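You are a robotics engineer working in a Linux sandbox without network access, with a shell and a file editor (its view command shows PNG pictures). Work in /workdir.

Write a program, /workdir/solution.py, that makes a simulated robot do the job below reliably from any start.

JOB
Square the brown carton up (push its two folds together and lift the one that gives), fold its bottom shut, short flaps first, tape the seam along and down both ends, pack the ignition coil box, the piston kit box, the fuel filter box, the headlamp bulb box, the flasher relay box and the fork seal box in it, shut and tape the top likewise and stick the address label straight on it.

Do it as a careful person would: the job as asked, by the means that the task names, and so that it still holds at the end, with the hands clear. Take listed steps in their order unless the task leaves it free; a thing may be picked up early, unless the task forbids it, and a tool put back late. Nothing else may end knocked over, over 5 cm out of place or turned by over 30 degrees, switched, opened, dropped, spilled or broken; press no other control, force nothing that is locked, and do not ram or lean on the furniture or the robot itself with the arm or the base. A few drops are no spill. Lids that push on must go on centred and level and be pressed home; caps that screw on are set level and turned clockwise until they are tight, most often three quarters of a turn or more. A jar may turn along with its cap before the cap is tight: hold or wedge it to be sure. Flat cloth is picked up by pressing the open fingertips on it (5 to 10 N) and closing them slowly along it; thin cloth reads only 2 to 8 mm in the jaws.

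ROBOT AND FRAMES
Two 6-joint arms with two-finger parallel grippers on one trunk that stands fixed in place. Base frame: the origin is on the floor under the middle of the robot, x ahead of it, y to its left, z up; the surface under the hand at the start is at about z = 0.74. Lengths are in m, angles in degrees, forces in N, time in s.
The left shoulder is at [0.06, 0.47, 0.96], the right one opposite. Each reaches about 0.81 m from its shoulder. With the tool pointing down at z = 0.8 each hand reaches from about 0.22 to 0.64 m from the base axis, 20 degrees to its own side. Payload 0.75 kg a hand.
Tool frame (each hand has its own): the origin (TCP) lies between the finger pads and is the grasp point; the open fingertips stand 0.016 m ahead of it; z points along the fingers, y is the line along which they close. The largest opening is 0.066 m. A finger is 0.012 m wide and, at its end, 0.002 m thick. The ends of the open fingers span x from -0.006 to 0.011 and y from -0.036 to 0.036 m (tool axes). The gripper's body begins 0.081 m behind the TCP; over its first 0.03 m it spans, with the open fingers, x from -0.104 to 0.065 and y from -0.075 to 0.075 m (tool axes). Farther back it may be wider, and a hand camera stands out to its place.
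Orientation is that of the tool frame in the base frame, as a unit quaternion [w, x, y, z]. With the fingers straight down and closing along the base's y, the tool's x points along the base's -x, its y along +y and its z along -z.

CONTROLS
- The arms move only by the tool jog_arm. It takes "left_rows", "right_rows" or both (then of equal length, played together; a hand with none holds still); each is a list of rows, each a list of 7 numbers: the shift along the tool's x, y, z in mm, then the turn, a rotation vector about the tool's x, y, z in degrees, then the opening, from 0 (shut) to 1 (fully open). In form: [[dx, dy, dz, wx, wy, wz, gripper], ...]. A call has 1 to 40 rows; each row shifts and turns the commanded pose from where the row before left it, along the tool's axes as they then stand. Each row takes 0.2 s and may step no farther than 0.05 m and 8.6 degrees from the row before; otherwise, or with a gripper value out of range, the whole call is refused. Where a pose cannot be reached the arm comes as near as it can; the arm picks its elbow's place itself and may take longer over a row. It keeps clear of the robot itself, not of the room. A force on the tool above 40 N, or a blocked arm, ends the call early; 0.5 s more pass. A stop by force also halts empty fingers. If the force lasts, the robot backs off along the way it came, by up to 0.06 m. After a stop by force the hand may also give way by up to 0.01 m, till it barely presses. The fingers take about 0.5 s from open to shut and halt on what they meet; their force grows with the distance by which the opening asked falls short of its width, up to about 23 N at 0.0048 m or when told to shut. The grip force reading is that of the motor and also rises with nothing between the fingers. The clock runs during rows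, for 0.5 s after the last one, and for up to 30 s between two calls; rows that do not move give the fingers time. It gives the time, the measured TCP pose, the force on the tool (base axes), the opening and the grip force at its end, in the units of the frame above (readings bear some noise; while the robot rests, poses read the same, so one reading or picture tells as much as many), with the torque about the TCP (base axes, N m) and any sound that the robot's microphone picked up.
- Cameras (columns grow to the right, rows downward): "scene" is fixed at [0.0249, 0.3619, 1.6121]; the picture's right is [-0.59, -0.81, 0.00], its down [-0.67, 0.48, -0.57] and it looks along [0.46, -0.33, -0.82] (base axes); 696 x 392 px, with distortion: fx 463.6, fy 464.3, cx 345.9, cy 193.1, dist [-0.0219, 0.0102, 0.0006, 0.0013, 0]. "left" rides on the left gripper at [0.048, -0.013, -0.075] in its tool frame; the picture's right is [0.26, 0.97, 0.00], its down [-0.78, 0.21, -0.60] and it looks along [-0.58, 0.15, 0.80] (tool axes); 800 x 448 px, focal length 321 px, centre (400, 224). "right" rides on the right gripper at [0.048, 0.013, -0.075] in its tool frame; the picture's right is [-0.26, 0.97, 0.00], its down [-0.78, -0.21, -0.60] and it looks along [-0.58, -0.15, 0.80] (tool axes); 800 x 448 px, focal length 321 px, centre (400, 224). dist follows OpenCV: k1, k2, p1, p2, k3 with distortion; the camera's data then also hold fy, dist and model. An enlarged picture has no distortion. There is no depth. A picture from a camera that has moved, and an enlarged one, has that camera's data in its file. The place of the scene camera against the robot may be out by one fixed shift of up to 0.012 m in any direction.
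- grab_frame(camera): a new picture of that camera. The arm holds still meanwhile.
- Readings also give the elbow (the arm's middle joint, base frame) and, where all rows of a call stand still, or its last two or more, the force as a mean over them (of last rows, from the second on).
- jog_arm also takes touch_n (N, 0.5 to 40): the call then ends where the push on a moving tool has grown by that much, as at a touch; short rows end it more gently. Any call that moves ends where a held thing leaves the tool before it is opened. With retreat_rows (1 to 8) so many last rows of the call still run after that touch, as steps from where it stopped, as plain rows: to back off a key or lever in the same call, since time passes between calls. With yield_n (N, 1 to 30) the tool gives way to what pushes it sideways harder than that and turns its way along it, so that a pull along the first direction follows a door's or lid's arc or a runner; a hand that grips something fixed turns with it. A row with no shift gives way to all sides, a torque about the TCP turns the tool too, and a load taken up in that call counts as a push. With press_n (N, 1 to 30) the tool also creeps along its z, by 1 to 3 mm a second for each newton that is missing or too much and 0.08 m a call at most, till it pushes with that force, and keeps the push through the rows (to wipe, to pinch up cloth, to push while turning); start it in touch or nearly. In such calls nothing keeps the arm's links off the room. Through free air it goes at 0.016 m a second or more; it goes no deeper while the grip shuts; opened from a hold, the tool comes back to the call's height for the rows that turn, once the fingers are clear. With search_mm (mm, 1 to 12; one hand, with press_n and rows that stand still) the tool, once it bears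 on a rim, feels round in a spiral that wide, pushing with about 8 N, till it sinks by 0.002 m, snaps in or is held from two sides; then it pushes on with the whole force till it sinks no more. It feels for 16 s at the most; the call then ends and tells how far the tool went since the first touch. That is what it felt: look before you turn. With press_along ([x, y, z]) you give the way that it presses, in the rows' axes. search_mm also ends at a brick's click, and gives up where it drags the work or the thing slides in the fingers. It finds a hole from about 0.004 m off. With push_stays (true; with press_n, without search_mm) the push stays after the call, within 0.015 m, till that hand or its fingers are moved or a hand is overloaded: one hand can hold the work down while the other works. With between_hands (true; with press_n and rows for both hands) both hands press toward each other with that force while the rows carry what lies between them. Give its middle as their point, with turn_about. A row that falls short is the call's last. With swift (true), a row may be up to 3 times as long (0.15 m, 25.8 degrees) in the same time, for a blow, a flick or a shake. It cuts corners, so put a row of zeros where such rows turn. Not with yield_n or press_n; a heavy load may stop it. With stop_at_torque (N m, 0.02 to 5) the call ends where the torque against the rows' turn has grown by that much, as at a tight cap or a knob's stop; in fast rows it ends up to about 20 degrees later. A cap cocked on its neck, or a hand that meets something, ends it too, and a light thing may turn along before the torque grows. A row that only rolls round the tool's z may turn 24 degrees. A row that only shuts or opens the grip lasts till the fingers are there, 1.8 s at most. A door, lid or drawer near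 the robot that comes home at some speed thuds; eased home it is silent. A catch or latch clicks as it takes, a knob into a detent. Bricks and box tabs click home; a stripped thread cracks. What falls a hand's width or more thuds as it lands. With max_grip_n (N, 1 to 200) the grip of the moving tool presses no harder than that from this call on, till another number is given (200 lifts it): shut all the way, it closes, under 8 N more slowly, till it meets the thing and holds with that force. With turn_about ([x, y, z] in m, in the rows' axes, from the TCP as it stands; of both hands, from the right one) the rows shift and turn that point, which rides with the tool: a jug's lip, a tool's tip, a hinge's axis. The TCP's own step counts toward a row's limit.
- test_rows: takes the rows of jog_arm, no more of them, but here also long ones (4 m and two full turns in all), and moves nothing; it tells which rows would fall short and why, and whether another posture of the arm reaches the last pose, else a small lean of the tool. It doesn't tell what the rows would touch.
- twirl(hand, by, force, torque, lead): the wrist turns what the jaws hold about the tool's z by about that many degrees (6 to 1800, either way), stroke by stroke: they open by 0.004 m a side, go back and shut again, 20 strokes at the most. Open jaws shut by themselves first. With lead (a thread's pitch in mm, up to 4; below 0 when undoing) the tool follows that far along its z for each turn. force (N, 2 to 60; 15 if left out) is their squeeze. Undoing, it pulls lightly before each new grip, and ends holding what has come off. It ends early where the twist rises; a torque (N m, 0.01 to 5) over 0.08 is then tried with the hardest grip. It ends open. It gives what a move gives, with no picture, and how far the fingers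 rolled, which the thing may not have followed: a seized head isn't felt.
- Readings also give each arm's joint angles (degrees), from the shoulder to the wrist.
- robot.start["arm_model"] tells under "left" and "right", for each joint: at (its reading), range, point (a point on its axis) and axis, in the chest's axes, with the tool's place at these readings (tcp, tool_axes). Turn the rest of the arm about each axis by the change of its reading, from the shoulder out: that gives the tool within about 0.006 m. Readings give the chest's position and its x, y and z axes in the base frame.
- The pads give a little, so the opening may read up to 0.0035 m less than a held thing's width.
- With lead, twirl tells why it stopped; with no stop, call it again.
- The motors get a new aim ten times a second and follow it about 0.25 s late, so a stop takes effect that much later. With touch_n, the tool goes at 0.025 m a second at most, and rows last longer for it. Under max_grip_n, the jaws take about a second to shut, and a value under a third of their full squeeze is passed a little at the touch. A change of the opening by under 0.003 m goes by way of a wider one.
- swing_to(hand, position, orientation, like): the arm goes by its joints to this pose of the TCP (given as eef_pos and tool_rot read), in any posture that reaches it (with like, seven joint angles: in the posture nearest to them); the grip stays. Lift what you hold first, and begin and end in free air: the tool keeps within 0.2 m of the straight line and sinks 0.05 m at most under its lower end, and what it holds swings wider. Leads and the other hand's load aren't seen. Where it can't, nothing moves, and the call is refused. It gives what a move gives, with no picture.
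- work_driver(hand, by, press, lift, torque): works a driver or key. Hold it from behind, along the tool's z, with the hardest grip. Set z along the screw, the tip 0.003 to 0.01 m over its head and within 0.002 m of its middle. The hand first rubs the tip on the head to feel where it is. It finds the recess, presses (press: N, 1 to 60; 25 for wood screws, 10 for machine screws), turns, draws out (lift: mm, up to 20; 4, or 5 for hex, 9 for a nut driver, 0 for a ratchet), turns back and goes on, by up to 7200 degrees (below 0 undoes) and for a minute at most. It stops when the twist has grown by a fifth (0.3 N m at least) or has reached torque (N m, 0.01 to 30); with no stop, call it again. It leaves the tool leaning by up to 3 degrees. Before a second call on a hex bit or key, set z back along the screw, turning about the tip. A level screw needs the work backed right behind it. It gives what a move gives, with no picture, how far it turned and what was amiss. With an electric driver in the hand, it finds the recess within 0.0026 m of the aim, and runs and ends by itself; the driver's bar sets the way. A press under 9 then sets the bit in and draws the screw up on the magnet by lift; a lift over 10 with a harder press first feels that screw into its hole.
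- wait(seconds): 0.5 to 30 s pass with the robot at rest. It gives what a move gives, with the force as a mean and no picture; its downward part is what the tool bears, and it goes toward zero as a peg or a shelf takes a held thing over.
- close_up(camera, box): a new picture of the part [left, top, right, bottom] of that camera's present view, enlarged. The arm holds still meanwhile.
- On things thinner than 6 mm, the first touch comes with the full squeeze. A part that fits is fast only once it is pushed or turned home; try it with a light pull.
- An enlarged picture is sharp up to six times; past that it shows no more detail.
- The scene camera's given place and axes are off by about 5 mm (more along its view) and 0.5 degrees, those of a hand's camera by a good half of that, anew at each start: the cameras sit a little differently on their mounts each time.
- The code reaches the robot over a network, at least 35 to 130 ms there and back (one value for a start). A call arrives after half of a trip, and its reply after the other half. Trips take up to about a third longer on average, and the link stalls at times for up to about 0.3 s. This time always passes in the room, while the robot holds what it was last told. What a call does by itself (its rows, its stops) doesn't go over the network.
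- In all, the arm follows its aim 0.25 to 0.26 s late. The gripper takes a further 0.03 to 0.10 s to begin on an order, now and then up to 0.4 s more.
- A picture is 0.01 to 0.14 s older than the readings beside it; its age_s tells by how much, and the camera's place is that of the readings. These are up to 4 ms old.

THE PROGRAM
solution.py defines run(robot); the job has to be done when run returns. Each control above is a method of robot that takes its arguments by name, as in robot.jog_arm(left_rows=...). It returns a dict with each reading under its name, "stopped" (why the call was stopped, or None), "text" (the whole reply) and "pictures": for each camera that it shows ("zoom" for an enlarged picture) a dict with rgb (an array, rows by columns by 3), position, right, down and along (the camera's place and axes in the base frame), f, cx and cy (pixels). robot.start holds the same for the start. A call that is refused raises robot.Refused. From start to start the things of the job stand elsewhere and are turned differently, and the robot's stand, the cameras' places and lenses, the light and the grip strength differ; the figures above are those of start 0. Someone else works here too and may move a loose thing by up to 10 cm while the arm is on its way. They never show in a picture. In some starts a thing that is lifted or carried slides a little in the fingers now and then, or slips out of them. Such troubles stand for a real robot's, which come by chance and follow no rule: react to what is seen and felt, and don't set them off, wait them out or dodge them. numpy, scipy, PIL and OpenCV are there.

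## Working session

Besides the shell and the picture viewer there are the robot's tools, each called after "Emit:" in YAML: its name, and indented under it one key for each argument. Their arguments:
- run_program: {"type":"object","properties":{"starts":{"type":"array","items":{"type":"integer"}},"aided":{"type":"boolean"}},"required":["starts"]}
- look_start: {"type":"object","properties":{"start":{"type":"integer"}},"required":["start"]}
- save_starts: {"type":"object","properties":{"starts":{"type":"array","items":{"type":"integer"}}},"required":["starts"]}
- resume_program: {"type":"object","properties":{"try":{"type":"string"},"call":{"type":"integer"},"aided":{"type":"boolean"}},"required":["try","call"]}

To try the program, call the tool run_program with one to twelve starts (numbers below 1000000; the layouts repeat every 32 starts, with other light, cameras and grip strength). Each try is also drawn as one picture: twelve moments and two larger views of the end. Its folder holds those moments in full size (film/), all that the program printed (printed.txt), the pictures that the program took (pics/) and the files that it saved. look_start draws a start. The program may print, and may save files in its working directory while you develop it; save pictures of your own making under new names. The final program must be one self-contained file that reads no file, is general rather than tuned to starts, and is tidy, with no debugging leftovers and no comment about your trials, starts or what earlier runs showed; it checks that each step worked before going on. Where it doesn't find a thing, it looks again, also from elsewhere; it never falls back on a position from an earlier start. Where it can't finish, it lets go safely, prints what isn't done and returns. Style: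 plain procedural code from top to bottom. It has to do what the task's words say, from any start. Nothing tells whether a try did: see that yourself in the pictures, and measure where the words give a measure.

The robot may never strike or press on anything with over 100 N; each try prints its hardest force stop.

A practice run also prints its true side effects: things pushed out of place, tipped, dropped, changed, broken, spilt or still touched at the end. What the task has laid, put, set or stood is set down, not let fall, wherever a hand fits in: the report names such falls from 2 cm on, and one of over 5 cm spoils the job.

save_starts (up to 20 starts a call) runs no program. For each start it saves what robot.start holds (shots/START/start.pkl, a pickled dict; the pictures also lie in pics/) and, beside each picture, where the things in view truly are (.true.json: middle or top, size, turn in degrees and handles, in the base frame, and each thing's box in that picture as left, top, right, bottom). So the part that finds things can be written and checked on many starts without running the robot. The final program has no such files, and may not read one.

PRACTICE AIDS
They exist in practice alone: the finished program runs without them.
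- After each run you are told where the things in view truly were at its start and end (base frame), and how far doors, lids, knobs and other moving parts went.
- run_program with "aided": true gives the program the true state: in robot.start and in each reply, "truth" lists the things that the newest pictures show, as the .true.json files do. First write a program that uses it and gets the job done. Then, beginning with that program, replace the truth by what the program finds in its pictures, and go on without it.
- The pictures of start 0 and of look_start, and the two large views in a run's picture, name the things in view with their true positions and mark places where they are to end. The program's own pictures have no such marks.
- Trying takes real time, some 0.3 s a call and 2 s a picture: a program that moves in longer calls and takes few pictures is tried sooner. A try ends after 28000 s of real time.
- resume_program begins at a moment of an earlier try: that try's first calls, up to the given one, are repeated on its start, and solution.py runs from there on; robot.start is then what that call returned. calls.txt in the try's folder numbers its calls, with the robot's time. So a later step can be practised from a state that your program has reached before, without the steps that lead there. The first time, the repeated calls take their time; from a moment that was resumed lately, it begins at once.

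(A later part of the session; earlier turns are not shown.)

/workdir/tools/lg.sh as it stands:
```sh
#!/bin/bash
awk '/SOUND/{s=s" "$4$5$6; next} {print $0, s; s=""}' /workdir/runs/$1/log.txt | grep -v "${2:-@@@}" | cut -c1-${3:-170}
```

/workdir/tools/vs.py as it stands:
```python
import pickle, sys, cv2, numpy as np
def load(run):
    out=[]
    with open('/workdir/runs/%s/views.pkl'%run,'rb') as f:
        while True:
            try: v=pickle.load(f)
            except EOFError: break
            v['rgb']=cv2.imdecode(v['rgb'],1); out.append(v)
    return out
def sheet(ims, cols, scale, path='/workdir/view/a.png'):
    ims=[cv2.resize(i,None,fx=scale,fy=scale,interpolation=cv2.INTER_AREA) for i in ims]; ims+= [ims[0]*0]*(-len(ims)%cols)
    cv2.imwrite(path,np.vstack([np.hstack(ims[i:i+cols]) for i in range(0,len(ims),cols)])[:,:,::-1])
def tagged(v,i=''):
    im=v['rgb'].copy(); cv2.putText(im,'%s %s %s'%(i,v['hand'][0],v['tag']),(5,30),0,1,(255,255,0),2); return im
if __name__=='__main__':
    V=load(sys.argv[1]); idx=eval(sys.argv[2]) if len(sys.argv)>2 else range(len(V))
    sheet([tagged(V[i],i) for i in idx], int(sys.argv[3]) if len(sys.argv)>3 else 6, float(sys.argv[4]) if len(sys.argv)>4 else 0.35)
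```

View /workdir/view/a.png

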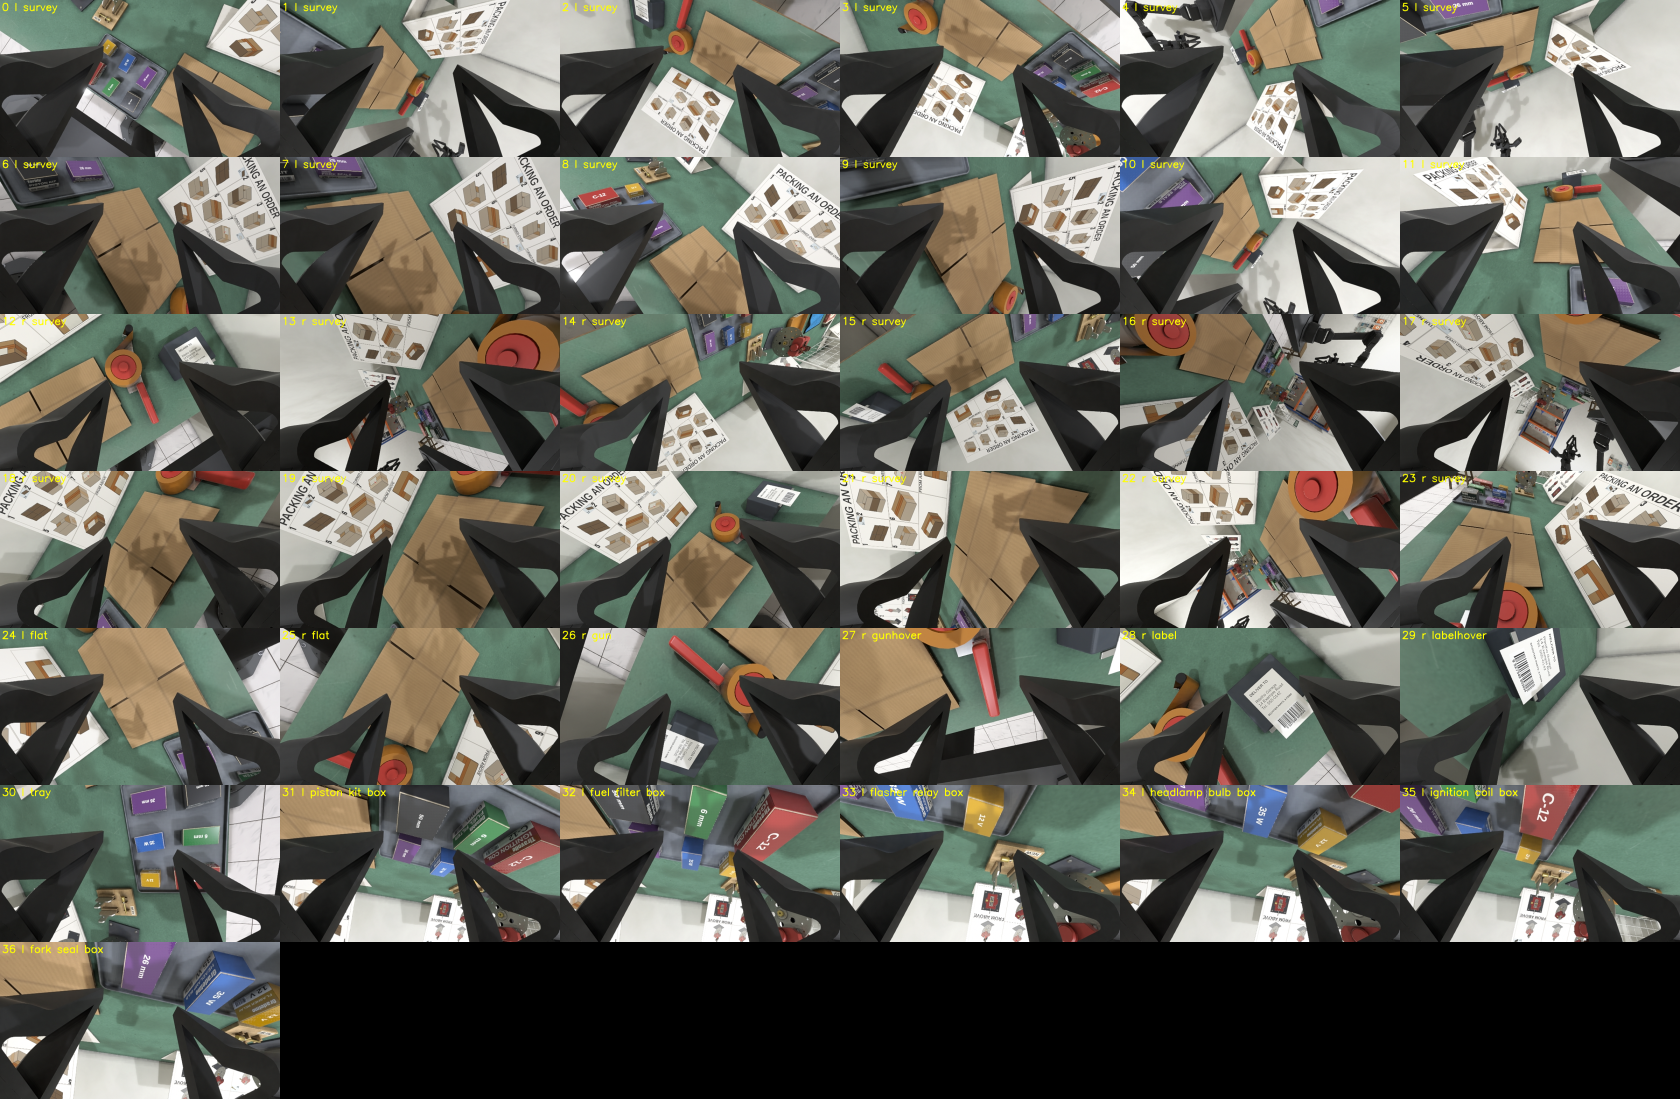

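Emit:
run_program:
  starts: [0,1,2,3,4,5,8,16]
  aided: true

```text
start 0: the program ran to its end; ended at 257 s after 123 calls; force stops 0; side effects: none; picture: runs/075_start0/film.png
truly, at the start (base frame, m): brown carton middle [0.494, 0.052, 0.742], turned -93.0 degrees; ignition coil box middle [0.557, 0.345, 0.764], turned -90.0 degrees; brown carton inside top [0.45, 0.055, 0.818], turned -93.0 degrees; piston kit box middle [0.37, 0.365, 0.765], turned -88.0 degrees; fuel filter box middle [0.462, 0.358, 0.762], turned -95.0 degrees; headlamp bulb box middle [0.458, 0.248, 0.763], turned -89.0 degrees; flasher relay box middle [0.552, 0.235, 0.763], turned -96.0 degrees; fork seal box middle [0.366, 0.259, 0.756], turned -94.0 degrees; address label middle [0.454, -0.464, 0.815], turned -107.0 degrees; brown carton back bottom flap middle [0.396, -0.092, 0.751], turned to 0.0 degrees (shut 90.0, open 0.0); order tray middle [0.46, 0.303, 0.746], turned -92.0 degrees; brown carton front bottom flap middle [0.405, 0.057, 0.742], turned to 0.0 degrees (shut 90.0, open 0.0); brown carton left bottom flap middle [0.411, 0.092, 0.748], turned to 0.0 degrees (shut 90.0, open 0.0); new pad pin middle [0.537, 0.508, 0.766], turned 35.0 degrees; brown carton back wall middle [0.485, -0.098, 0.751], turned to 178.0 degrees (shut 90.0, open 0.0); brown carton left wall middle [0.496, 0.087, 0.748], turned to 2.0 degrees (shut 90.0, open 0.0)
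truly, at the end (base frame, m): brown carton middle [0.494, 0.052, 0.742], turned -93.0 degrees; ignition coil box middle [0.557, 0.345, 0.764], turned -90.0 degrees; brown carton inside top [0.45, 0.055, 0.818], turned -93.0 degrees; headlamp bulb box middle [0.458, 0.248, 0.763], turned -89.0 degrees; flasher relay box middle [0.552, 0.235, 0.763], turned -96.0 degrees; fork seal box middle [0.366, 0.259, 0.756], turned -94.0 degrees; address label middle [0.454, -0.464, 0.815], turned -107.0 degrees; red tape gun middle [0.425, -0.278, 0.769], turned 3.0 degrees; order tray middle [0.46, 0.303, 0.746], turned -92.0 degrees; label feeder middle [0.479, -0.471, 0.777], turned -107.0 degrees; brown carton right bottom flap middle [0.398, -0.128, 0.744], turned to -0.0 degrees (shut 90.0, open 0.0); new pad pin middle [0.537, 0.508, 0.766], turned 35.0 degrees; brown carton back bottom flap middle [0.396, -0.092, 0.751], turned to 0.0 degrees (shut 90.0, open 0.0); brown carton left bottom flap middle [0.411, 0.092, 0.748], turned to 0.0 degrees (shut 90.0, open 0.0); brown carton right wall middle [0.483, -0.133, 0.744], turned to 2.0 degrees (shut 90.0, open 0.0); brown carton front bottom flap middle [0.405, 0.057, 0.742], turned to 0.0 degrees (shut 90.0, open 0.0)
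truly, parts that move: brown carton back bottom flap turns from 90 (shut) to 0 (open) degrees: 0 at the start, 0 to 0 on the way, 0 at the end; brown carton front bottom flap turns from 90 (shut) to 0 (open) degrees: 0 at the start, 0 to 0 on the way, 0 at the end; brown carton left bottom flap turns from 90 (shut) to 0 (open) degrees: 0 at the start, 0 to 0 on the way, 0 at the end; brown carton back wall turns from 90 (shut) to 0 (open) degrees: 178 at the start, 178 to 178 on the way, 178 at the end; brown carton left wall turns from 90 (shut) to 0 (open) degrees: 2 at the start, 2 to 2 on the way, 2 at the end; brown carton left top flap turns from 90 (shut) to 0 (open) degrees: 0 at the start, 0 to 0 on the way, 0 at the end; brown carton front top flap turns from 90 (shut) to 0 (open) degrees: 0 at the start, 0 to 0 on the way, 0 at the end; brown carton back top flap turns from 90 (shut) to 0 (open) degrees: 0 at the start, 0 to 0 on the way, 0 at the end

start 1: the program ran to its end; ended at 253 s after 122 calls; force stops 0; side effects: none; picture: runs/075_start1/film.png
truly, at the start (base frame, m): brown carton middle [0.46, 0.05, 0.742], turned -90.0 degrees; ignition coil box middle [0.557, 0.342, 0.764], turned -96.0 degrees; brown carton inside top [0.415, 0.05, 0.818], turned -90.0 degrees; piston kit box middle [0.374, 0.379, 0.765], turned -94.0 degrees; fuel filter box middle [0.464, 0.364, 0.762], turned -101.0 degrees; headlamp bulb box middle [0.45, 0.255, 0.763], turned -95.0 degrees; flasher relay box middle [0.543, 0.232, 0.763], turned -102.0 degrees; fork seal box middle [0.36, 0.274, 0.756], turned -100.0 degrees; address label middle [0.538, -0.474, 0.815], turned -98.0 degrees; order tray middle [0.457, 0.309, 0.746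], turned -98.0 degrees; brown carton back bottom flap middle [0.371, -0.1, 0.751], turned to 0.0 degrees (shut 90.0, open 0.0); new pad pin middle [0.537, 0.508, 0.766], turned 35.0 degrees; brown carton front bottom flap middle [0.371, 0.05, 0.742], turned to 0.0 degrees (shut 90.0, open 0.0); brown carton left bottom flap middle [0.375, 0.085, 0.748], turned to 0.0 degrees (shut 90.0, open 0.0); brown carton left wall middle [0.46, 0.085, 0.748], turned to 2.0 degrees (shut 90.0, open 0.0); brown carton back wall middle [0.46, -0.1, 0.751], turned to 178.0 degrees (shut 90.0, open 0.0)
truly, at the end (base frame, m): brown carton middle [0.46, 0.05, 0.742], turned -90.0 degrees; ignition coil box middle [0.557, 0.342, 0.764], turned -96.0 degrees; brown carton inside top [0.415, 0.05, 0.818], turned -90.0 degrees; piston kit box middle [0.374, 0.379, 0.765], turned -94.0 degrees; fuel filter box middle [0.464, 0.364, 0.762], turned -101.0 degrees; headlamp bulb box middle [0.45, 0.255, 0.763], turned -95.0 degrees; flasher relay box middle [0.543, 0.232, 0.763], turned -102.0 degrees; fork seal box middle [0.36, 0.274, 0.756], turned -100.0 degrees; address label middle [0.538, -0.474, 0.815], turned -98.0 degrees; red tape gun middle [0.455, -0.307, 0.769], turned 7.0 degrees; order tray middle [0.457, 0.309, 0.746], turned -98.0 degrees; brown carton right bottom flap middle [0.375, -0.135, 0.744], turned to -0.0 degrees (shut 90.0, open 0.0); brown carton back bottom flap middle [0.371, -0.1, 0.751], turned to 0.0 degrees (shut 90.0, open 0.0); new pad pin middle [0.537, 0.508, 0.766], turned 35.0 degrees; brown carton left bottom flap middle [0.375, 0.085, 0.748], turned to 0.0 degrees (shut 90.0, open 0.0); brown carton right wall middle [0.46, -0.135, 0.744],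 turned to 2.0 degrees (shut 90.0, open 0.0)
truly, parts that move: brown carton back bottom flap turns from 90 (shut) to 0 (open) degrees: 0 at the start, 0 to 0 on the way, 0 at the end; brown carton front bottom flap turns from 90 (shut) to 0 (open) degrees: 0 at the start, 0 to 0 on the way, 0 at the end; brown carton left bottom flap turns from 90 (shut) to 0 (open) degrees: 0 at the start, 0 to 0 on the way, 0 at the end; brown carton left wall turns from 90 (shut) to 0 (open) degrees: 2 at the start, 2 to 2 on the way, 2 at the end; brown carton back wall turns from 90 (shut) to 0 (open) degrees: 178 at the start, 178 to 178 on the way, 178 at the end; brown carton left top flap turns from 90 (shut) to 0 (open) degrees: 0 at the start, 0 to 0 on the way, 0 at the end; brown carton back top flap turns from 90 (shut) to 0 (open) degrees: 0 at the start, 0 to 0 on the way, 0 at the end; brown carton front top flap turns from 90 (shut) to 0 (open) degrees: 0 at the start, 0 to 0 on the way, 0 at the end

start 2: the program ran to its end; ended at 239 s after 119 calls; force stops 0; side effects: none; picture: runs/075_start2/film.png
truly, at the start (base frame, m): brown carton middle [0.52, 0.006, 0.742], turned 173.0 degrees; ignition coil box middle [0.588, 0.327, 0.764], turned -92.0 degrees; brown carton inside top [0.526, 0.051, 0.818], turned 173.0 degrees; piston kit box middle [0.402, 0.352, 0.765], turned -90.0 degrees; fuel filter box middle [0.494, 0.343, 0.762], turned -97.0 degrees; headlamp bulb box middle [0.487, 0.233, 0.763], turned -91.0 degrees; flasher relay box middle [0.581, 0.217, 0.763], turned -98.0 degrees; fork seal box middle [0.396, 0.246, 0.756], turned -96.0 degrees; address label middle [0.52, -0.469, 0.815], turned -101.0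 degrees; order tray middle [0.491, 0.288, 0.746], turned -94.0 degrees; new pad pin middle [0.537, 0.508, 0.766], turned 35.0 degrees; brown carton back top flap middle [0.36, -0.063, 0.751], turned to 0.0 degrees (shut 90.0, open 0.0); new brake pad middle [0.6, 0.485, 0.783], turned -90.0 degrees; brown carton right wall middle [0.336, 0.03, 0.744], turned to 2.0 degrees (shut 90.0, open 0.0); brown carton back wall middle [0.371, 0.026, 0.751], turned to 178.0 degrees (shut 90.0, open 0.0); pad holder middle [0.575, 0.51, 0.753], turned -90.0 degrees
truly, at the end (base frame, m): ignition coil box middle [0.588, 0.327, 0.764], turned -92.0 degrees; brown carton inside top [0.526, 0.051, 0.818], turned 173.0 degrees; piston kit box middle [0.422, 0.329, 0.765], turned -92.0 degrees; fuel filter box middle [0.494, 0.343, 0.762], turned -97.0 degrees; headlamp bulb box middle [0.487, 0.233, 0.763], turned -91.0 degrees; flasher relay box middle [0.581, 0.217, 0.763], turned -98.0 degrees; fork seal box middle [0.396, 0.246, 0.756], turned -96.0 degrees; address label middle [0.52, -0.469, 0.815], turned -101.0 degrees; red tape gun middle [0.435, -0.261, 0.769], turned 12.0 degrees; order tray middle [0.491, 0.288, 0.746], turned -94.0 degrees; brown carton right bottom flap middle [0.347, 0.114, 0.744], turned to -0.0 degrees (shut 90.0, open 0.0); brown carton back bottom flap middle [0.383, 0.114, 0.751], turned to 0.0 degrees (shut 90.0, open 0.0); label feeder middle [0.545, -0.474, 0.777], turned -101.0 degrees; new pad pin middle [0.537, 0.508, 0.766], turned 35.0 degrees; brown carton back top flap middle [0.36, -0.063, 0.751], turned to 0.0 degrees (shut 90.0, open 0.0); brown carton right top flap middle [0.326, -0.054, 0.744], turned to -0.0 degrees (shut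 90.0, open 0.0)
truly, parts that move: brown carton back top flap turns from 90 (shut) to 0 (open) degrees: 0 at the start, 0 to 0 on the way, 0 at the end; brown carton right wall turns from 90 (shut) to 0 (open) degrees: 2 at the start, 2 to 2 on the way, 2 at the end; brown carton back wall turns from 90 (shut) to 0 (open) degrees: 178 at the start, 178 to 178 on the way, 178 at the end; brown carton back bottom flap turns from 90 (shut) to 0 (open) degrees: 0 at the start, 0 to 0 on the way, 0 at the end; brown carton right bottom flap turns from 90 (shut) to 0 (open) degrees: -0 at the start, -0 to -0 on the way, -0 at the end; brown carton front bottom flap turns from 90 (shut) to 0 (open) degrees: 0 at the start, 0 to 0 on the way, 0 at the end; brown carton left bottom flap turns from 90 (shut) to 0 (open) degrees: 0 at the start, 0 to 0 on the way, 0 at the end; brown carton front top flap turns from 90 (shut) to 0 (open) degrees: 0 at the start, 0 to 0 on the way, 0 at the end

start 3: the program ran to its end; ended at 242 s after 120 calls; force stops 0; side effects: none; picture: runs/075_start3/film.png
truly, at the start (base frame, m): brown carton middle [0.426, 0.034, 0.742], turned -91.0 degrees; ignition coil box middle [0.537, 0.35, 0.764], turned -94.0 degrees; brown carton inside top [0.382, 0.035, 0.818], turned -91.0 degrees; piston kit box middle [0.353, 0.382, 0.765], turned -92.0 degrees; fuel filter box middle [0.444, 0.37, 0.762], turned -99.0 degrees; headlamp bulb box middle [0.433, 0.26, 0.763], turned -93.0 degrees; flasher relay box middle [0.526, 0.241, 0.763], turned -100.0 degrees; fork seal box middle [0.342, 0.276, 0.756], turned -98.0 degrees; address label middle [0.415, -0.481, 0.815], turned -84.0 degrees; brown carton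 back bottom flap middle [0.334, -0.113, 0.751], turned to 0.0 degrees (shut 90.0, open 0.0); brown carton right bottom flap middle [0.337, -0.149, 0.744], turned to -0.0 degrees (shut 90.0, open 0.0); brown carton front bottom flap middle [0.338, 0.036, 0.742], turned to 0.0 degrees (shut 90.0, open 0.0); brown carton left bottom flap middle [0.342, 0.071, 0.748], turned to 0.0 degrees (shut 90.0, open 0.0); brown carton back wall middle [0.423, -0.116, 0.751], turned to 178.0 degrees (shut 90.0, open 0.0); order tray middle [0.438, 0.315, 0.746], turned -96.0 degrees; new pad pin middle [0.537, 0.508, 0.766], turned 35.0 degrees
truly, at the end (base frame, m): brown carton middle [0.426, 0.034, 0.742], turned -91.0 degrees; ignition coil box middle [0.537, 0.35, 0.764], turned -94.0 degrees; brown carton inside top [0.382, 0.035, 0.818], turned -91.0 degrees; piston kit box middle [0.353, 0.382, 0.765], turned -92.0 degrees; fuel filter box middle [0.444, 0.37, 0.762], turned -99.0 degrees; headlamp bulb box middle [0.433, 0.26, 0.763], turned -93.0 degrees; flasher relay box middle [0.526, 0.241, 0.763], turned -100.0 degrees; fork seal box middle [0.342, 0.276, 0.756], turned -98.0 degrees; address label middle [0.415, -0.481, 0.815], turned -84.0 degrees; red tape gun middle [0.424, -0.328, 0.769], turned 0.0 degrees; label feeder middle [0.441, -0.478, 0.777], turned -84.0 degrees; order tray middle [0.438, 0.315, 0.746], turned -96.0 degrees; brown carton right bottom flap middle [0.337, -0.149, 0.744], turned to -0.0 degrees (shut 90.0, open 0.0); brown carton back bottom flap middle [0.334, -0.113, 0.751], turned to 0.0 degrees (shut 90.0, open 0.0); brown carton right wall middle [0.422, -0.151, 0.744], turned to 2.0 degrees (shut 90.0, open 0.0); new pad pin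 middle [0.537, 0.508, 0.766], turned 35.0 degrees
truly, parts that move: brown carton back bottom flap turns from 90 (shut) to 0 (open) degrees: 0 at the start, 0 to 0 on the way, 0 at the end; brown carton right bottom flap turns from 90 (shut) to 0 (open) degrees: -0 at the start, -0 to -0 on the way, -0 at the end; brown carton front bottom flap turns from 90 (shut) to 0 (open) degrees: 0 at the start, 0 to 0 on the way, 0 at the end; brown carton left bottom flap turns from 90 (shut) to 0 (open) degrees: 0 at the start, 0 to 0 on the way, 0 at the end; brown carton back wall turns from 90 (shut) to 0 (open) degrees: 178 at the start, 178 to 178 on the way, 178 at the end; brown carton left wall turns from 90 (shut) to 0 (open) degrees: 2 at the start, 2 to 2 on the way, 2 at the end; brown carton left top flap turns from 90 (shut) to 0 (open) degrees: 0 at the start, 0 to 0 on the way, 0 at the end; brown carton front top flap turns from 90 (shut) to 0 (open) degrees: 0 at the start, 0 to 0 on the way, 0 at the end

start 4: the program ran to its end; ended at 235 s after 118 calls; force stops 0; side effects: none; picture: runs/075_start4/film.png
truly, at the start (base frame, m): brown carton middle [0.435, 0.054, 0.742], turned -103.0 degrees; ignition coil box middle [0.588, 0.358, 0.764], turned -87.0 degrees; brown carton inside top [0.391, 0.064, 0.818], turned -103.0 degrees; piston kit box middle [0.401, 0.369, 0.765], turned -85.0 degrees; fuel filter box middle [0.493, 0.367, 0.762], turned -92.0 degrees; headlamp bulb box middle [0.494, 0.257, 0.763], turned -86.0 degrees; flasher relay box middle [0.589, 0.248, 0.763], turned -93.0 degrees; fork seal box middle [0.402, 0.263, 0.756], turned -91.0 degrees; address label middle [0.55, -0.464, 0.815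], turned -94.0 degrees; order tray middle [0.494, 0.312, 0.746], turned -89.0 degrees; brown carton back bottom flap middle [0.315, -0.072, 0.751], turned to 0.0 degrees (shut 90.0, open 0.0); new pad pin middle [0.537, 0.508, 0.766], turned 35.0 degrees; brown carton back wall middle [0.402, -0.092, 0.751], turned to 178.0 degrees (shut 90.0, open 0.0); brown carton front bottom flap middle [0.348, 0.074, 0.742], turned to 0.0 degrees (shut 90.0, open 0.0); brown carton left bottom flap middle [0.36, 0.107, 0.748], turned to 0.0 degrees (shut 90.0, open 0.0); new brake pad middle [0.6, 0.485, 0.783], turned -90.0 degrees
truly, at the end (base frame, m): brown carton middle [0.435, 0.054, 0.742], turned -103.0 degrees; ignition coil box middle [0.588, 0.358, 0.764], turned -87.0 degrees; brown carton inside top [0.391, 0.064, 0.818], turned -103.0 degrees; piston kit box middle [0.401, 0.369, 0.765], turned -85.0 degrees; fuel filter box middle [0.493, 0.367, 0.762], turned -92.0 degrees; headlamp bulb box middle [0.494, 0.257, 0.763], turned -86.0 degrees; flasher relay box middle [0.589, 0.248, 0.763], turned -93.0 degrees; fork seal box middle [0.402, 0.263, 0.756], turned -91.0 degrees; address label middle [0.55, -0.464, 0.815], turned -94.0 degrees; red tape gun middle [0.433, -0.301, 0.769], turned -4.0 degrees; order tray middle [0.494, 0.312, 0.746], turned -89.0 degrees; brown carton left bottom flap middle [0.36, 0.107, 0.748], turned to 0.0 degrees (shut 90.0, open 0.0); brown carton right wall middle [0.394, -0.126, 0.744], turned to 2.0 degrees (shut 90.0, open 0.0); new pad pin middle [0.537, 0.508, 0.766], turned 35.0 degrees; brown carton back bottom flap middle [0.315, -0.072, 0.751], turned to 0.0 degrees (shut 90.0, open 0.0); brown carton back wall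 middle [0.402, -0.092, 0.751], turned to 178.0 degrees (shut 90.0, open 0.0)
truly, parts that move: brown carton back bottom flap turns from 90 (shut) to 0 (open) degrees: 0 at the start, 0 to 0 on the way, 0 at the end; brown carton back wall turns from 90 (shut) to 0 (open) degrees: 178 at the start, 178 to 178 on the way, 178 at the end; brown carton front bottom flap turns from 90 (shut) to 0 (open) degrees: 0 at the start, 0 to 0 on the way, 0 at the end; brown carton left bottom flap turns from 90 (shut) to 0 (open) degrees: 0 at the start, 0 to 0 on the way, 0 at the end; brown carton left wall turns from 90 (shut) to 0 (open) degrees: 2 at the start, 2 to 2 on the way, 2 at the end; brown carton left top flap turns from 90 (shut) to 0 (open) degrees: 0 at the start, 0 to 0 on the way, 0 at the end; brown carton front top flap turns from 90 (shut) to 0 (open) degrees: 0 at the start, 0 to 0 on the way, 0 at the end; brown carton back top flap turns from 90 (shut) to 0 (open) degrees: 0 at the start, 0 to 0 on the way, 0 at the end

start 5: the program ran to its end; ended at 244 s after 121 calls; force stops 0; side effects: none; picture: runs/075_start5/film.png
truly, at the start (base frame, m): brown carton middle [0.41, 0.05, 0.742], turned -90.0 degrees; ignition coil box middle [0.526, 0.341, 0.764], turned -87.0 degrees; brown carton inside top [0.365, 0.05, 0.818], turned -90.0 degrees; piston kit box middle [0.339, 0.352, 0.765], turned -85.0 degrees; fuel filter box middle [0.431, 0.35, 0.762], turned -92.0 degrees; headlamp bulb box middle [0.433, 0.24, 0.763], turned -86.0 degrees; flasher relay box middle [0.528, 0.231, 0.763], turned -93.0 degrees; fork seal box middle [0.34, 0.246, 0.756], turned -91.0 degrees; address label middle [0.455, -0.461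, 0.815], turned -93.0 degrees; new pad pin middle [0.487, 0.508, 0.766], turned 35.0 degrees; order tray middle [0.432, 0.295, 0.746], turned -89.0 degrees; new brake pad middle [0.55, 0.485, 0.783], turned -90.0 degrees; pad holder middle [0.525, 0.51, 0.753], turned -90.0 degrees; new brake pad middle [0.55, 0.535, 0.783], turned -90.0 degrees; brown carton back bottom flap middle [0.321, -0.1, 0.751], turned to 0.0 degrees (shut 90.0, open 0.0); brown carton front bottom flap middle [0.321, 0.05, 0.742], turned to 0.0 degrees (shut 90.0, open 0.0)
truly, at the end (base frame, m): brown carton middle [0.41, 0.05, 0.742], turned -90.0 degrees; ignition coil box middle [0.526, 0.341, 0.764], turned -87.0 degrees; brown carton inside top [0.365, 0.05, 0.818], turned -90.0 degrees; piston kit box middle [0.339, 0.352, 0.765], turned -85.0 degrees; fuel filter box middle [0.431, 0.35, 0.762], turned -92.0 degrees; headlamp bulb box middle [0.433, 0.24, 0.763], turned -86.0 degrees; flasher relay box middle [0.528, 0.231, 0.763], turned -93.0 degrees; fork seal box middle [0.34, 0.246, 0.756], turned -91.0 degrees; address label middle [0.455, -0.461, 0.815], turned -93.0 degrees; red tape gun middle [0.414, -0.285, 0.769], turned -6.0 degrees; order tray middle [0.432, 0.295, 0.746], turned -89.0 degrees; label feeder middle [0.481, -0.462, 0.777], turned -93.0 degrees; new pad pin middle [0.487, 0.508, 0.766], turned 35.0 degrees; brown carton right bottom flap middle [0.325, -0.135, 0.744], turned to -0.0 degrees (shut 90.0, open 0.0); brown carton back bottom flap middle [0.321, -0.1, 0.751], turned to 0.0 degrees (shut 90.0, open 0.0); brown carton right wall middle [0.41, -0.135, 0.744], turned to 2.0 degrees (shut 90.0, open 0.0)
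truly, parts that move: brown carton back bottom flap turns from 90 (shut) to 0 (open) degrees: 0 at the start, 0 to 0 on the way, 0 at the end; brown carton front bottom flap turns from 90 (shut) to 0 (open) degrees: 0 at the start, 0 to 0 on the way, 0 at the end; brown carton right bottom flap turns from 90 (shut) to 0 (open) degrees: -0 at the start, -0 to -0 on the way, -0 at the end; brown carton left wall turns from 90 (shut) to 0 (open) degrees: 2 at the start, 2 to 2 on the way, 2 at the end; brown carton left bottom flap turns from 90 (shut) to 0 (open) degrees: 0 at the start, 0 to 0 on the way, 0 at the end; brown carton left top flap turns from 90 (shut) to 0 (open) degrees: 0 at the start, 0 to 0 on the way, 0 at the end; brown carton back wall turns from 90 (shut) to 0 (open) degrees: 178 at the start, 178 to 178 on the way, 178 at the end; brown carton front top flap turns from 90 (shut) to 0 (open) degrees: 0 at the start, 0 to 0 on the way, 0 at the end

start 8: the program ran to its end; ended at 248 s after 121 calls; force stops 0; side effects: none; picture: runs/075_start8/film.png
truly, at the start (base frame, m): brown carton middle [0.476, 0.053, 0.742], turned -89.0 degrees; ignition coil box middle [0.539, 0.341, 0.764], turned -90.0 degrees; brown carton inside top [0.431, 0.052, 0.818], turned -89.0 degrees; piston kit box middle [0.352, 0.362, 0.765], turned -88.0 degrees; fuel filter box middle [0.444, 0.355, 0.762], turned -95.0 degrees; headlamp bulb box middle [0.44, 0.245, 0.763], turned -89.0 degrees; flasher relay box middle [0.534, 0.231, 0.763], turned -96.0 degrees; fork seal box middle [0.348, 0.256, 0.756], turned -94.0 degrees; address label middle [0.491, -0.462, 0.815], turned -118.0 degrees; order tray middle [0.442, 0.3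, 0.746], turned -92.0 degrees; brown carton back bottom flap middle [0.389, -0.098, 0.751], turned to 0.0 degrees (shut 90.0, open 0.0); brown carton back wall middle [0.478, -0.097, 0.751], turned to 178.0 degrees (shut 90.0, open 0.0); brown carton front bottom flap middle [0.387, 0.052, 0.742], turned to 0.0 degrees (shut 90.0, open 0.0); brown carton left bottom flap middle [0.39, 0.087, 0.748], turned to 0.0 degrees (shut 90.0, open 0.0); new pad pin middle [0.537, 0.508, 0.766], turned 35.0 degrees; new brake pad middle [0.6, 0.485, 0.783], turned -90.0 degrees
truly, at the end (base frame, m): brown carton middle [0.476, 0.053, 0.742], turned -89.0 degrees; ignition coil box middle [0.539, 0.341, 0.764], turned -90.0 degrees; brown carton inside top [0.431, 0.052, 0.818], turned -89.0 degrees; piston kit box middle [0.352, 0.362, 0.765], turned -88.0 degrees; fuel filter box middle [0.444, 0.355, 0.762], turned -95.0 degrees; headlamp bulb box middle [0.44, 0.245, 0.763], turned -89.0 degrees; flasher relay box middle [0.534, 0.231, 0.763], turned -96.0 degrees; fork seal box middle [0.348, 0.256, 0.756], turned -94.0 degrees; address label middle [0.491, -0.462, 0.815], turned -118.0 degrees; order tray middle [0.442, 0.3, 0.746], turned -92.0 degrees; red tape gun middle [0.455, -0.289, 0.769], turned -9.0 degrees; label feeder middle [0.514, -0.474, 0.777], turned -118.0 degrees; brown carton right bottom flap middle [0.393, -0.133, 0.744], turned to -0.0 degrees (shut 90.0, open 0.0); new pad pin middle [0.537, 0.508, 0.766], turned 35.0 degrees; brown carton back bottom flap middle [0.389, -0.098, 0.751], turned to 0.0 degrees (shut 90.0, open 0.0); brown carton left bottom flap middle [0.39, 0.087, 0.748], turned to 0.0 degrees (shut 90.0, open 0.0)
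truly, parts that move: brown carton back bottom flap turns from 90 (shut) to 0 (open) degrees: 0 at the start, 0 to 0 on the way, 0 at the end; brown carton back wall turns from 90 (shut) to 0 (open) degrees: 178 at the start, 178 to 178 on the way, 178 at the end; brown carton front bottom flap turns from 90 (shut) to 0 (open) degrees: 0 at the start, 0 to 0 on the way, 0 at the end; brown carton left bottom flap turns from 90 (shut) to 0 (open) degrees: 0 at the start, 0 to 0 on the way, 0 at the end; brown carton left wall turns from 90 (shut) to 0 (open) degrees: 2 at the start, 2 to 2 on the way, 2 at the end; brown carton left top flap turns from 90 (shut) to 0 (open) degrees: 0 at the start, 0 to 0 on the way, 0 at the end; brown carton front top flap turns from 90 (shut) to 0 (open) degrees: 0 at the start, 0 to 0 on the way, 0 at the end; brown carton back top flap turns from 90 (shut) to 0 (open) degrees: 0 at the start, 0 to 0 on the way, 0 at the end

start 16: the program ran to its end; ended at 233 s after 118 calls; force stops 0; side effects: none; picture: runs/075_start16/film.png
truly, at the start (base frame, m): brown carton middle [0.396, -0.008, 0.742], turned 2.0 degrees; ignition coil box middle [0.569, 0.333, 0.764], turned -90.0 degrees; brown carton inside top [0.397, -0.052, 0.818], turned 2.0 degrees; piston kit box middle [0.383, 0.352, 0.765], turned -88.0 degrees; fuel filter box middle [0.475, 0.346, 0.762], turned -95.0 degrees; headlamp bulb box middle [0.471, 0.236, 0.763], turned -89.0 degrees; flasher relay box middle [0.566, 0.223, 0.763], turned -96.0 degrees; fork seal box middle [0.379, 0.246, 0.756], turned -94.0 degrees; address label middle [0.51, -0.483, 0.815], turned -69.0 degrees; brown carton left bottom flap middle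 [0.364, -0.094, 0.748], turned to 0.0 degrees (shut 90.0, open 0.0); brown carton left wall middle [0.36, -0.009, 0.748], turned to 2.0 degrees (shut 90.0, open 0.0); brown carton front bottom flap middle [0.399, -0.096, 0.742], turned to 0.0 degrees (shut 90.0, open 0.0); brown carton left top flap middle [0.357, 0.076, 0.748], turned to 0.0 degrees (shut 90.0, open 0.0); brown carton front top flap middle [0.392, 0.081, 0.742], turned to 0.0 degrees (shut 90.0, open 0.0); brown carton back wall middle [0.545, -0.002, 0.751], turned to 178.0 degrees (shut 90.0, open 0.0); brown carton back bottom flap middle [0.549, -0.091, 0.751], turned to 0.0 degrees (shut 90.0, open 0.0)
truly, at the end (base frame, m): brown carton middle [0.396, -0.008, 0.742], turned 2.0 degrees; ignition coil box middle [0.569, 0.333, 0.764], turned -90.0 degrees; brown carton inside top [0.397, -0.052, 0.818], turned 2.0 degrees; piston kit box middle [0.383, 0.352, 0.765], turned -88.0 degrees; fuel filter box middle [0.475, 0.346, 0.762], turned -95.0 degrees; headlamp bulb box middle [0.471, 0.236, 0.763], turned -89.0 degrees; flasher relay box middle [0.566, 0.223, 0.763], turned -96.0 degrees; fork seal box middle [0.379, 0.246, 0.756], turned -94.0 degrees; address label middle [0.51, -0.483, 0.815], turned -69.0 degrees; red tape gun middle [0.45, -0.316, 0.769], turned 1.0 degrees; order tray middle [0.473, 0.291, 0.746], turned -92.0 degrees; label feeder middle [0.534, -0.473, 0.777], turned -69.0 degrees; new pad pin middle [0.537, 0.508, 0.766], turned 35.0 degrees; brown carton left bottom flap middle [0.364, -0.094, 0.748], turned to 0.0 degrees (shut 90.0, open 0.0); brown carton left top flap middle [0.357, 0.076, 0.748], turned to 0.0 degrees (shut 90.0, open 0.0); brown carton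 front bottom flap middle [0.399, -0.096, 0.742], turned to 0.0 degrees (shut 90.0, open 0.0)
truly, parts that move: brown carton left bottom flap turns from 90 (shut) to 0 (open) degrees: 0 at the start, 0 to 0 on the way, 0 at the end; brown carton left wall turns from 90 (shut) to 0 (open) degrees: 2 at the start, 2 to 2 on the way, 2 at the end; brown carton front bottom flap turns from 90 (shut) to 0 (open) degrees: 0 at the start, 0 to 0 on the way, 0 at the end; brown carton left top flap turns from 90 (shut) to 0 (open) degrees: 0 at the start, 0 to 0 on the way, 0 at the end; brown carton front top flap turns from 90 (shut) to 0 (open) degrees: 0 at the start, 0 to 0 on the way, 0 at the end; brown carton back wall turns from 90 (shut) to 0 (open) degrees: 178 at the start, 178 to 178 on the way, 178 at the end; brown carton back bottom flap turns from 90 (shut) to 0 (open) degrees: 0 at the start, 0 to 0 on the way, 0 at the end; brown carton back top flap turns from 90 (shut) to 0 (open) degrees: 0 at the start, 0 to 0 on the way, 0 at the end
```

```bash
cd /workdir; for k in 0 1 2 3 4 5 8 16; do tools/lg.sh 075_start$k CHECKP 300; done; python3 - <<'EOF'
import sys; sys.path.insert(0,'tools')
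from vs import *
ims=[]
for k in (0,1,2,3,4,5,8,16):
    V=load('075_start%d'%k)
    ims+=[tagged([v for v in V if v['tag']==t][0],k) for t in ('flat','gun','label','tray')]
sheet(ims,4,0.45)
EOF
```

```text
156 calibrated [5, 92, 124, 99, 67, 82, 133, 127, 138, 102, 96, 65, 1, 187, 144, 152, 128, 145, 97, 103, 107, 94, 165, 190] [[0.8, -0.5, 0.6, -1.7, -1.3, -2.5], [-1.5, -0.7, 0.5, 4.9, -1.1, -3.1]] [0.4 0.5 0.2 1.1 0.8 1. ] 
153 calibrated [19, 63, 74, 73, 57, 73, 94, 85, 116, 59, 79, 40, 0, 157, 143, 100, 142, 153, 169, 149, 95, 118, 168, 114] [[-0.8, -0.1, 0.1, 1.3, -0.8, -5.3], [0.2, -0.0, 0.1, -1.7, 0.5, -0.6]] [0.2 0.3 0.2 1.  0.6 0.9] 
154 calibrated [45, 149, 177, 199, 137, 184, 258, 253, 233, 144, 154, 110, 1, 175, 218, 140, 130, 164, 174, 166, 137, 106, 178, 106] [[-0.4, -0.2, 0.1, -0.4, -1.3, -0.9], [0.2, -0.0, -0.2, -1.9, 1.3, 3.2]] [0.2 0.2 0.3 0.8 0.7 0.8] 
223 flasher relay box left hand cannot reach [0.579 0.204 0.854] 
149 calibrated [4, 105, 119, 101, 68, 101, 124, 131, 152, 106, 103, 80, 0, 245, 166, 130, 176, 192, 187, 205, 130, 156, 221, 200] [[-0.0, 0.0, 0.0, 0.0, -0.3, 0.7], [-1.0, -0.1, 0.0, 2.7, -0.0, 0.5]] [0.2 0.2 0.3 1.2 1.1 0.7] 
155 calibrated [21, 154, 230, 149, 147, 136, 210, 173, 192, 93, 141, 146, 53, 202, 244, 232, 132, 231, 224, 230, 209, 152, 191, 145] [[1.2, -0.5, 0.0, -2.6, 1.3, 2.2], [1.0, -0.3, 0.0, -2.1, -0.4, -0.2]] [0.2 0.2 0.2 1.  1.1 1. ] 
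219 flasher relay box left hand cannot reach [0.588 0.235 0.854] 
151 calibrated [0, 91, 85, 87, 85, 75, 116, 111, 130, 60, 74, 81, 0, 115, 91, 82, 93, 111, 126, 145, 91, 108, 118, 101] [[0.4, -0.6, 0.4, -1.6, -0.6, 2.6], [-0.2, -0.2, -0.4, 0.1, 1.1, -1.2]] [0.2 0.3 0.3 0.8 0.7 0.7] 
152 calibrated [39, 171, 212, 162, 135, 124, 269, 269, 260, 156, 187, 176, 22, 202, 217, 208, 172, 243, 248, 261, 254, 176, 204, 192] [[1.8, -0.6, 0.7, -4.1, -0.5, -0.7], [0.5, 0.0, 0.1, -0.4, -2.2, -2.6]] [0.4 0.5 0.4 1.5 1.3 0.9] 
153 calibrated [19, 263, 201, 154, 144, 200, 178, 181, 176, 181, 233, 204, 0, 97, 109, 108, 48, 110, 127, 122, 129, 72, 93, 66] [[1.0, -0.7, 0.4, -2.7, 0.5, 1.0], [0.4, -0.3, -0.3, -0.7, 0.7, 0.1]] [0.1 0.3 0.2 1.5 1.1 0.7] 
218 flasher relay box left hand cannot reach [0.565 0.21  0.854] 
```

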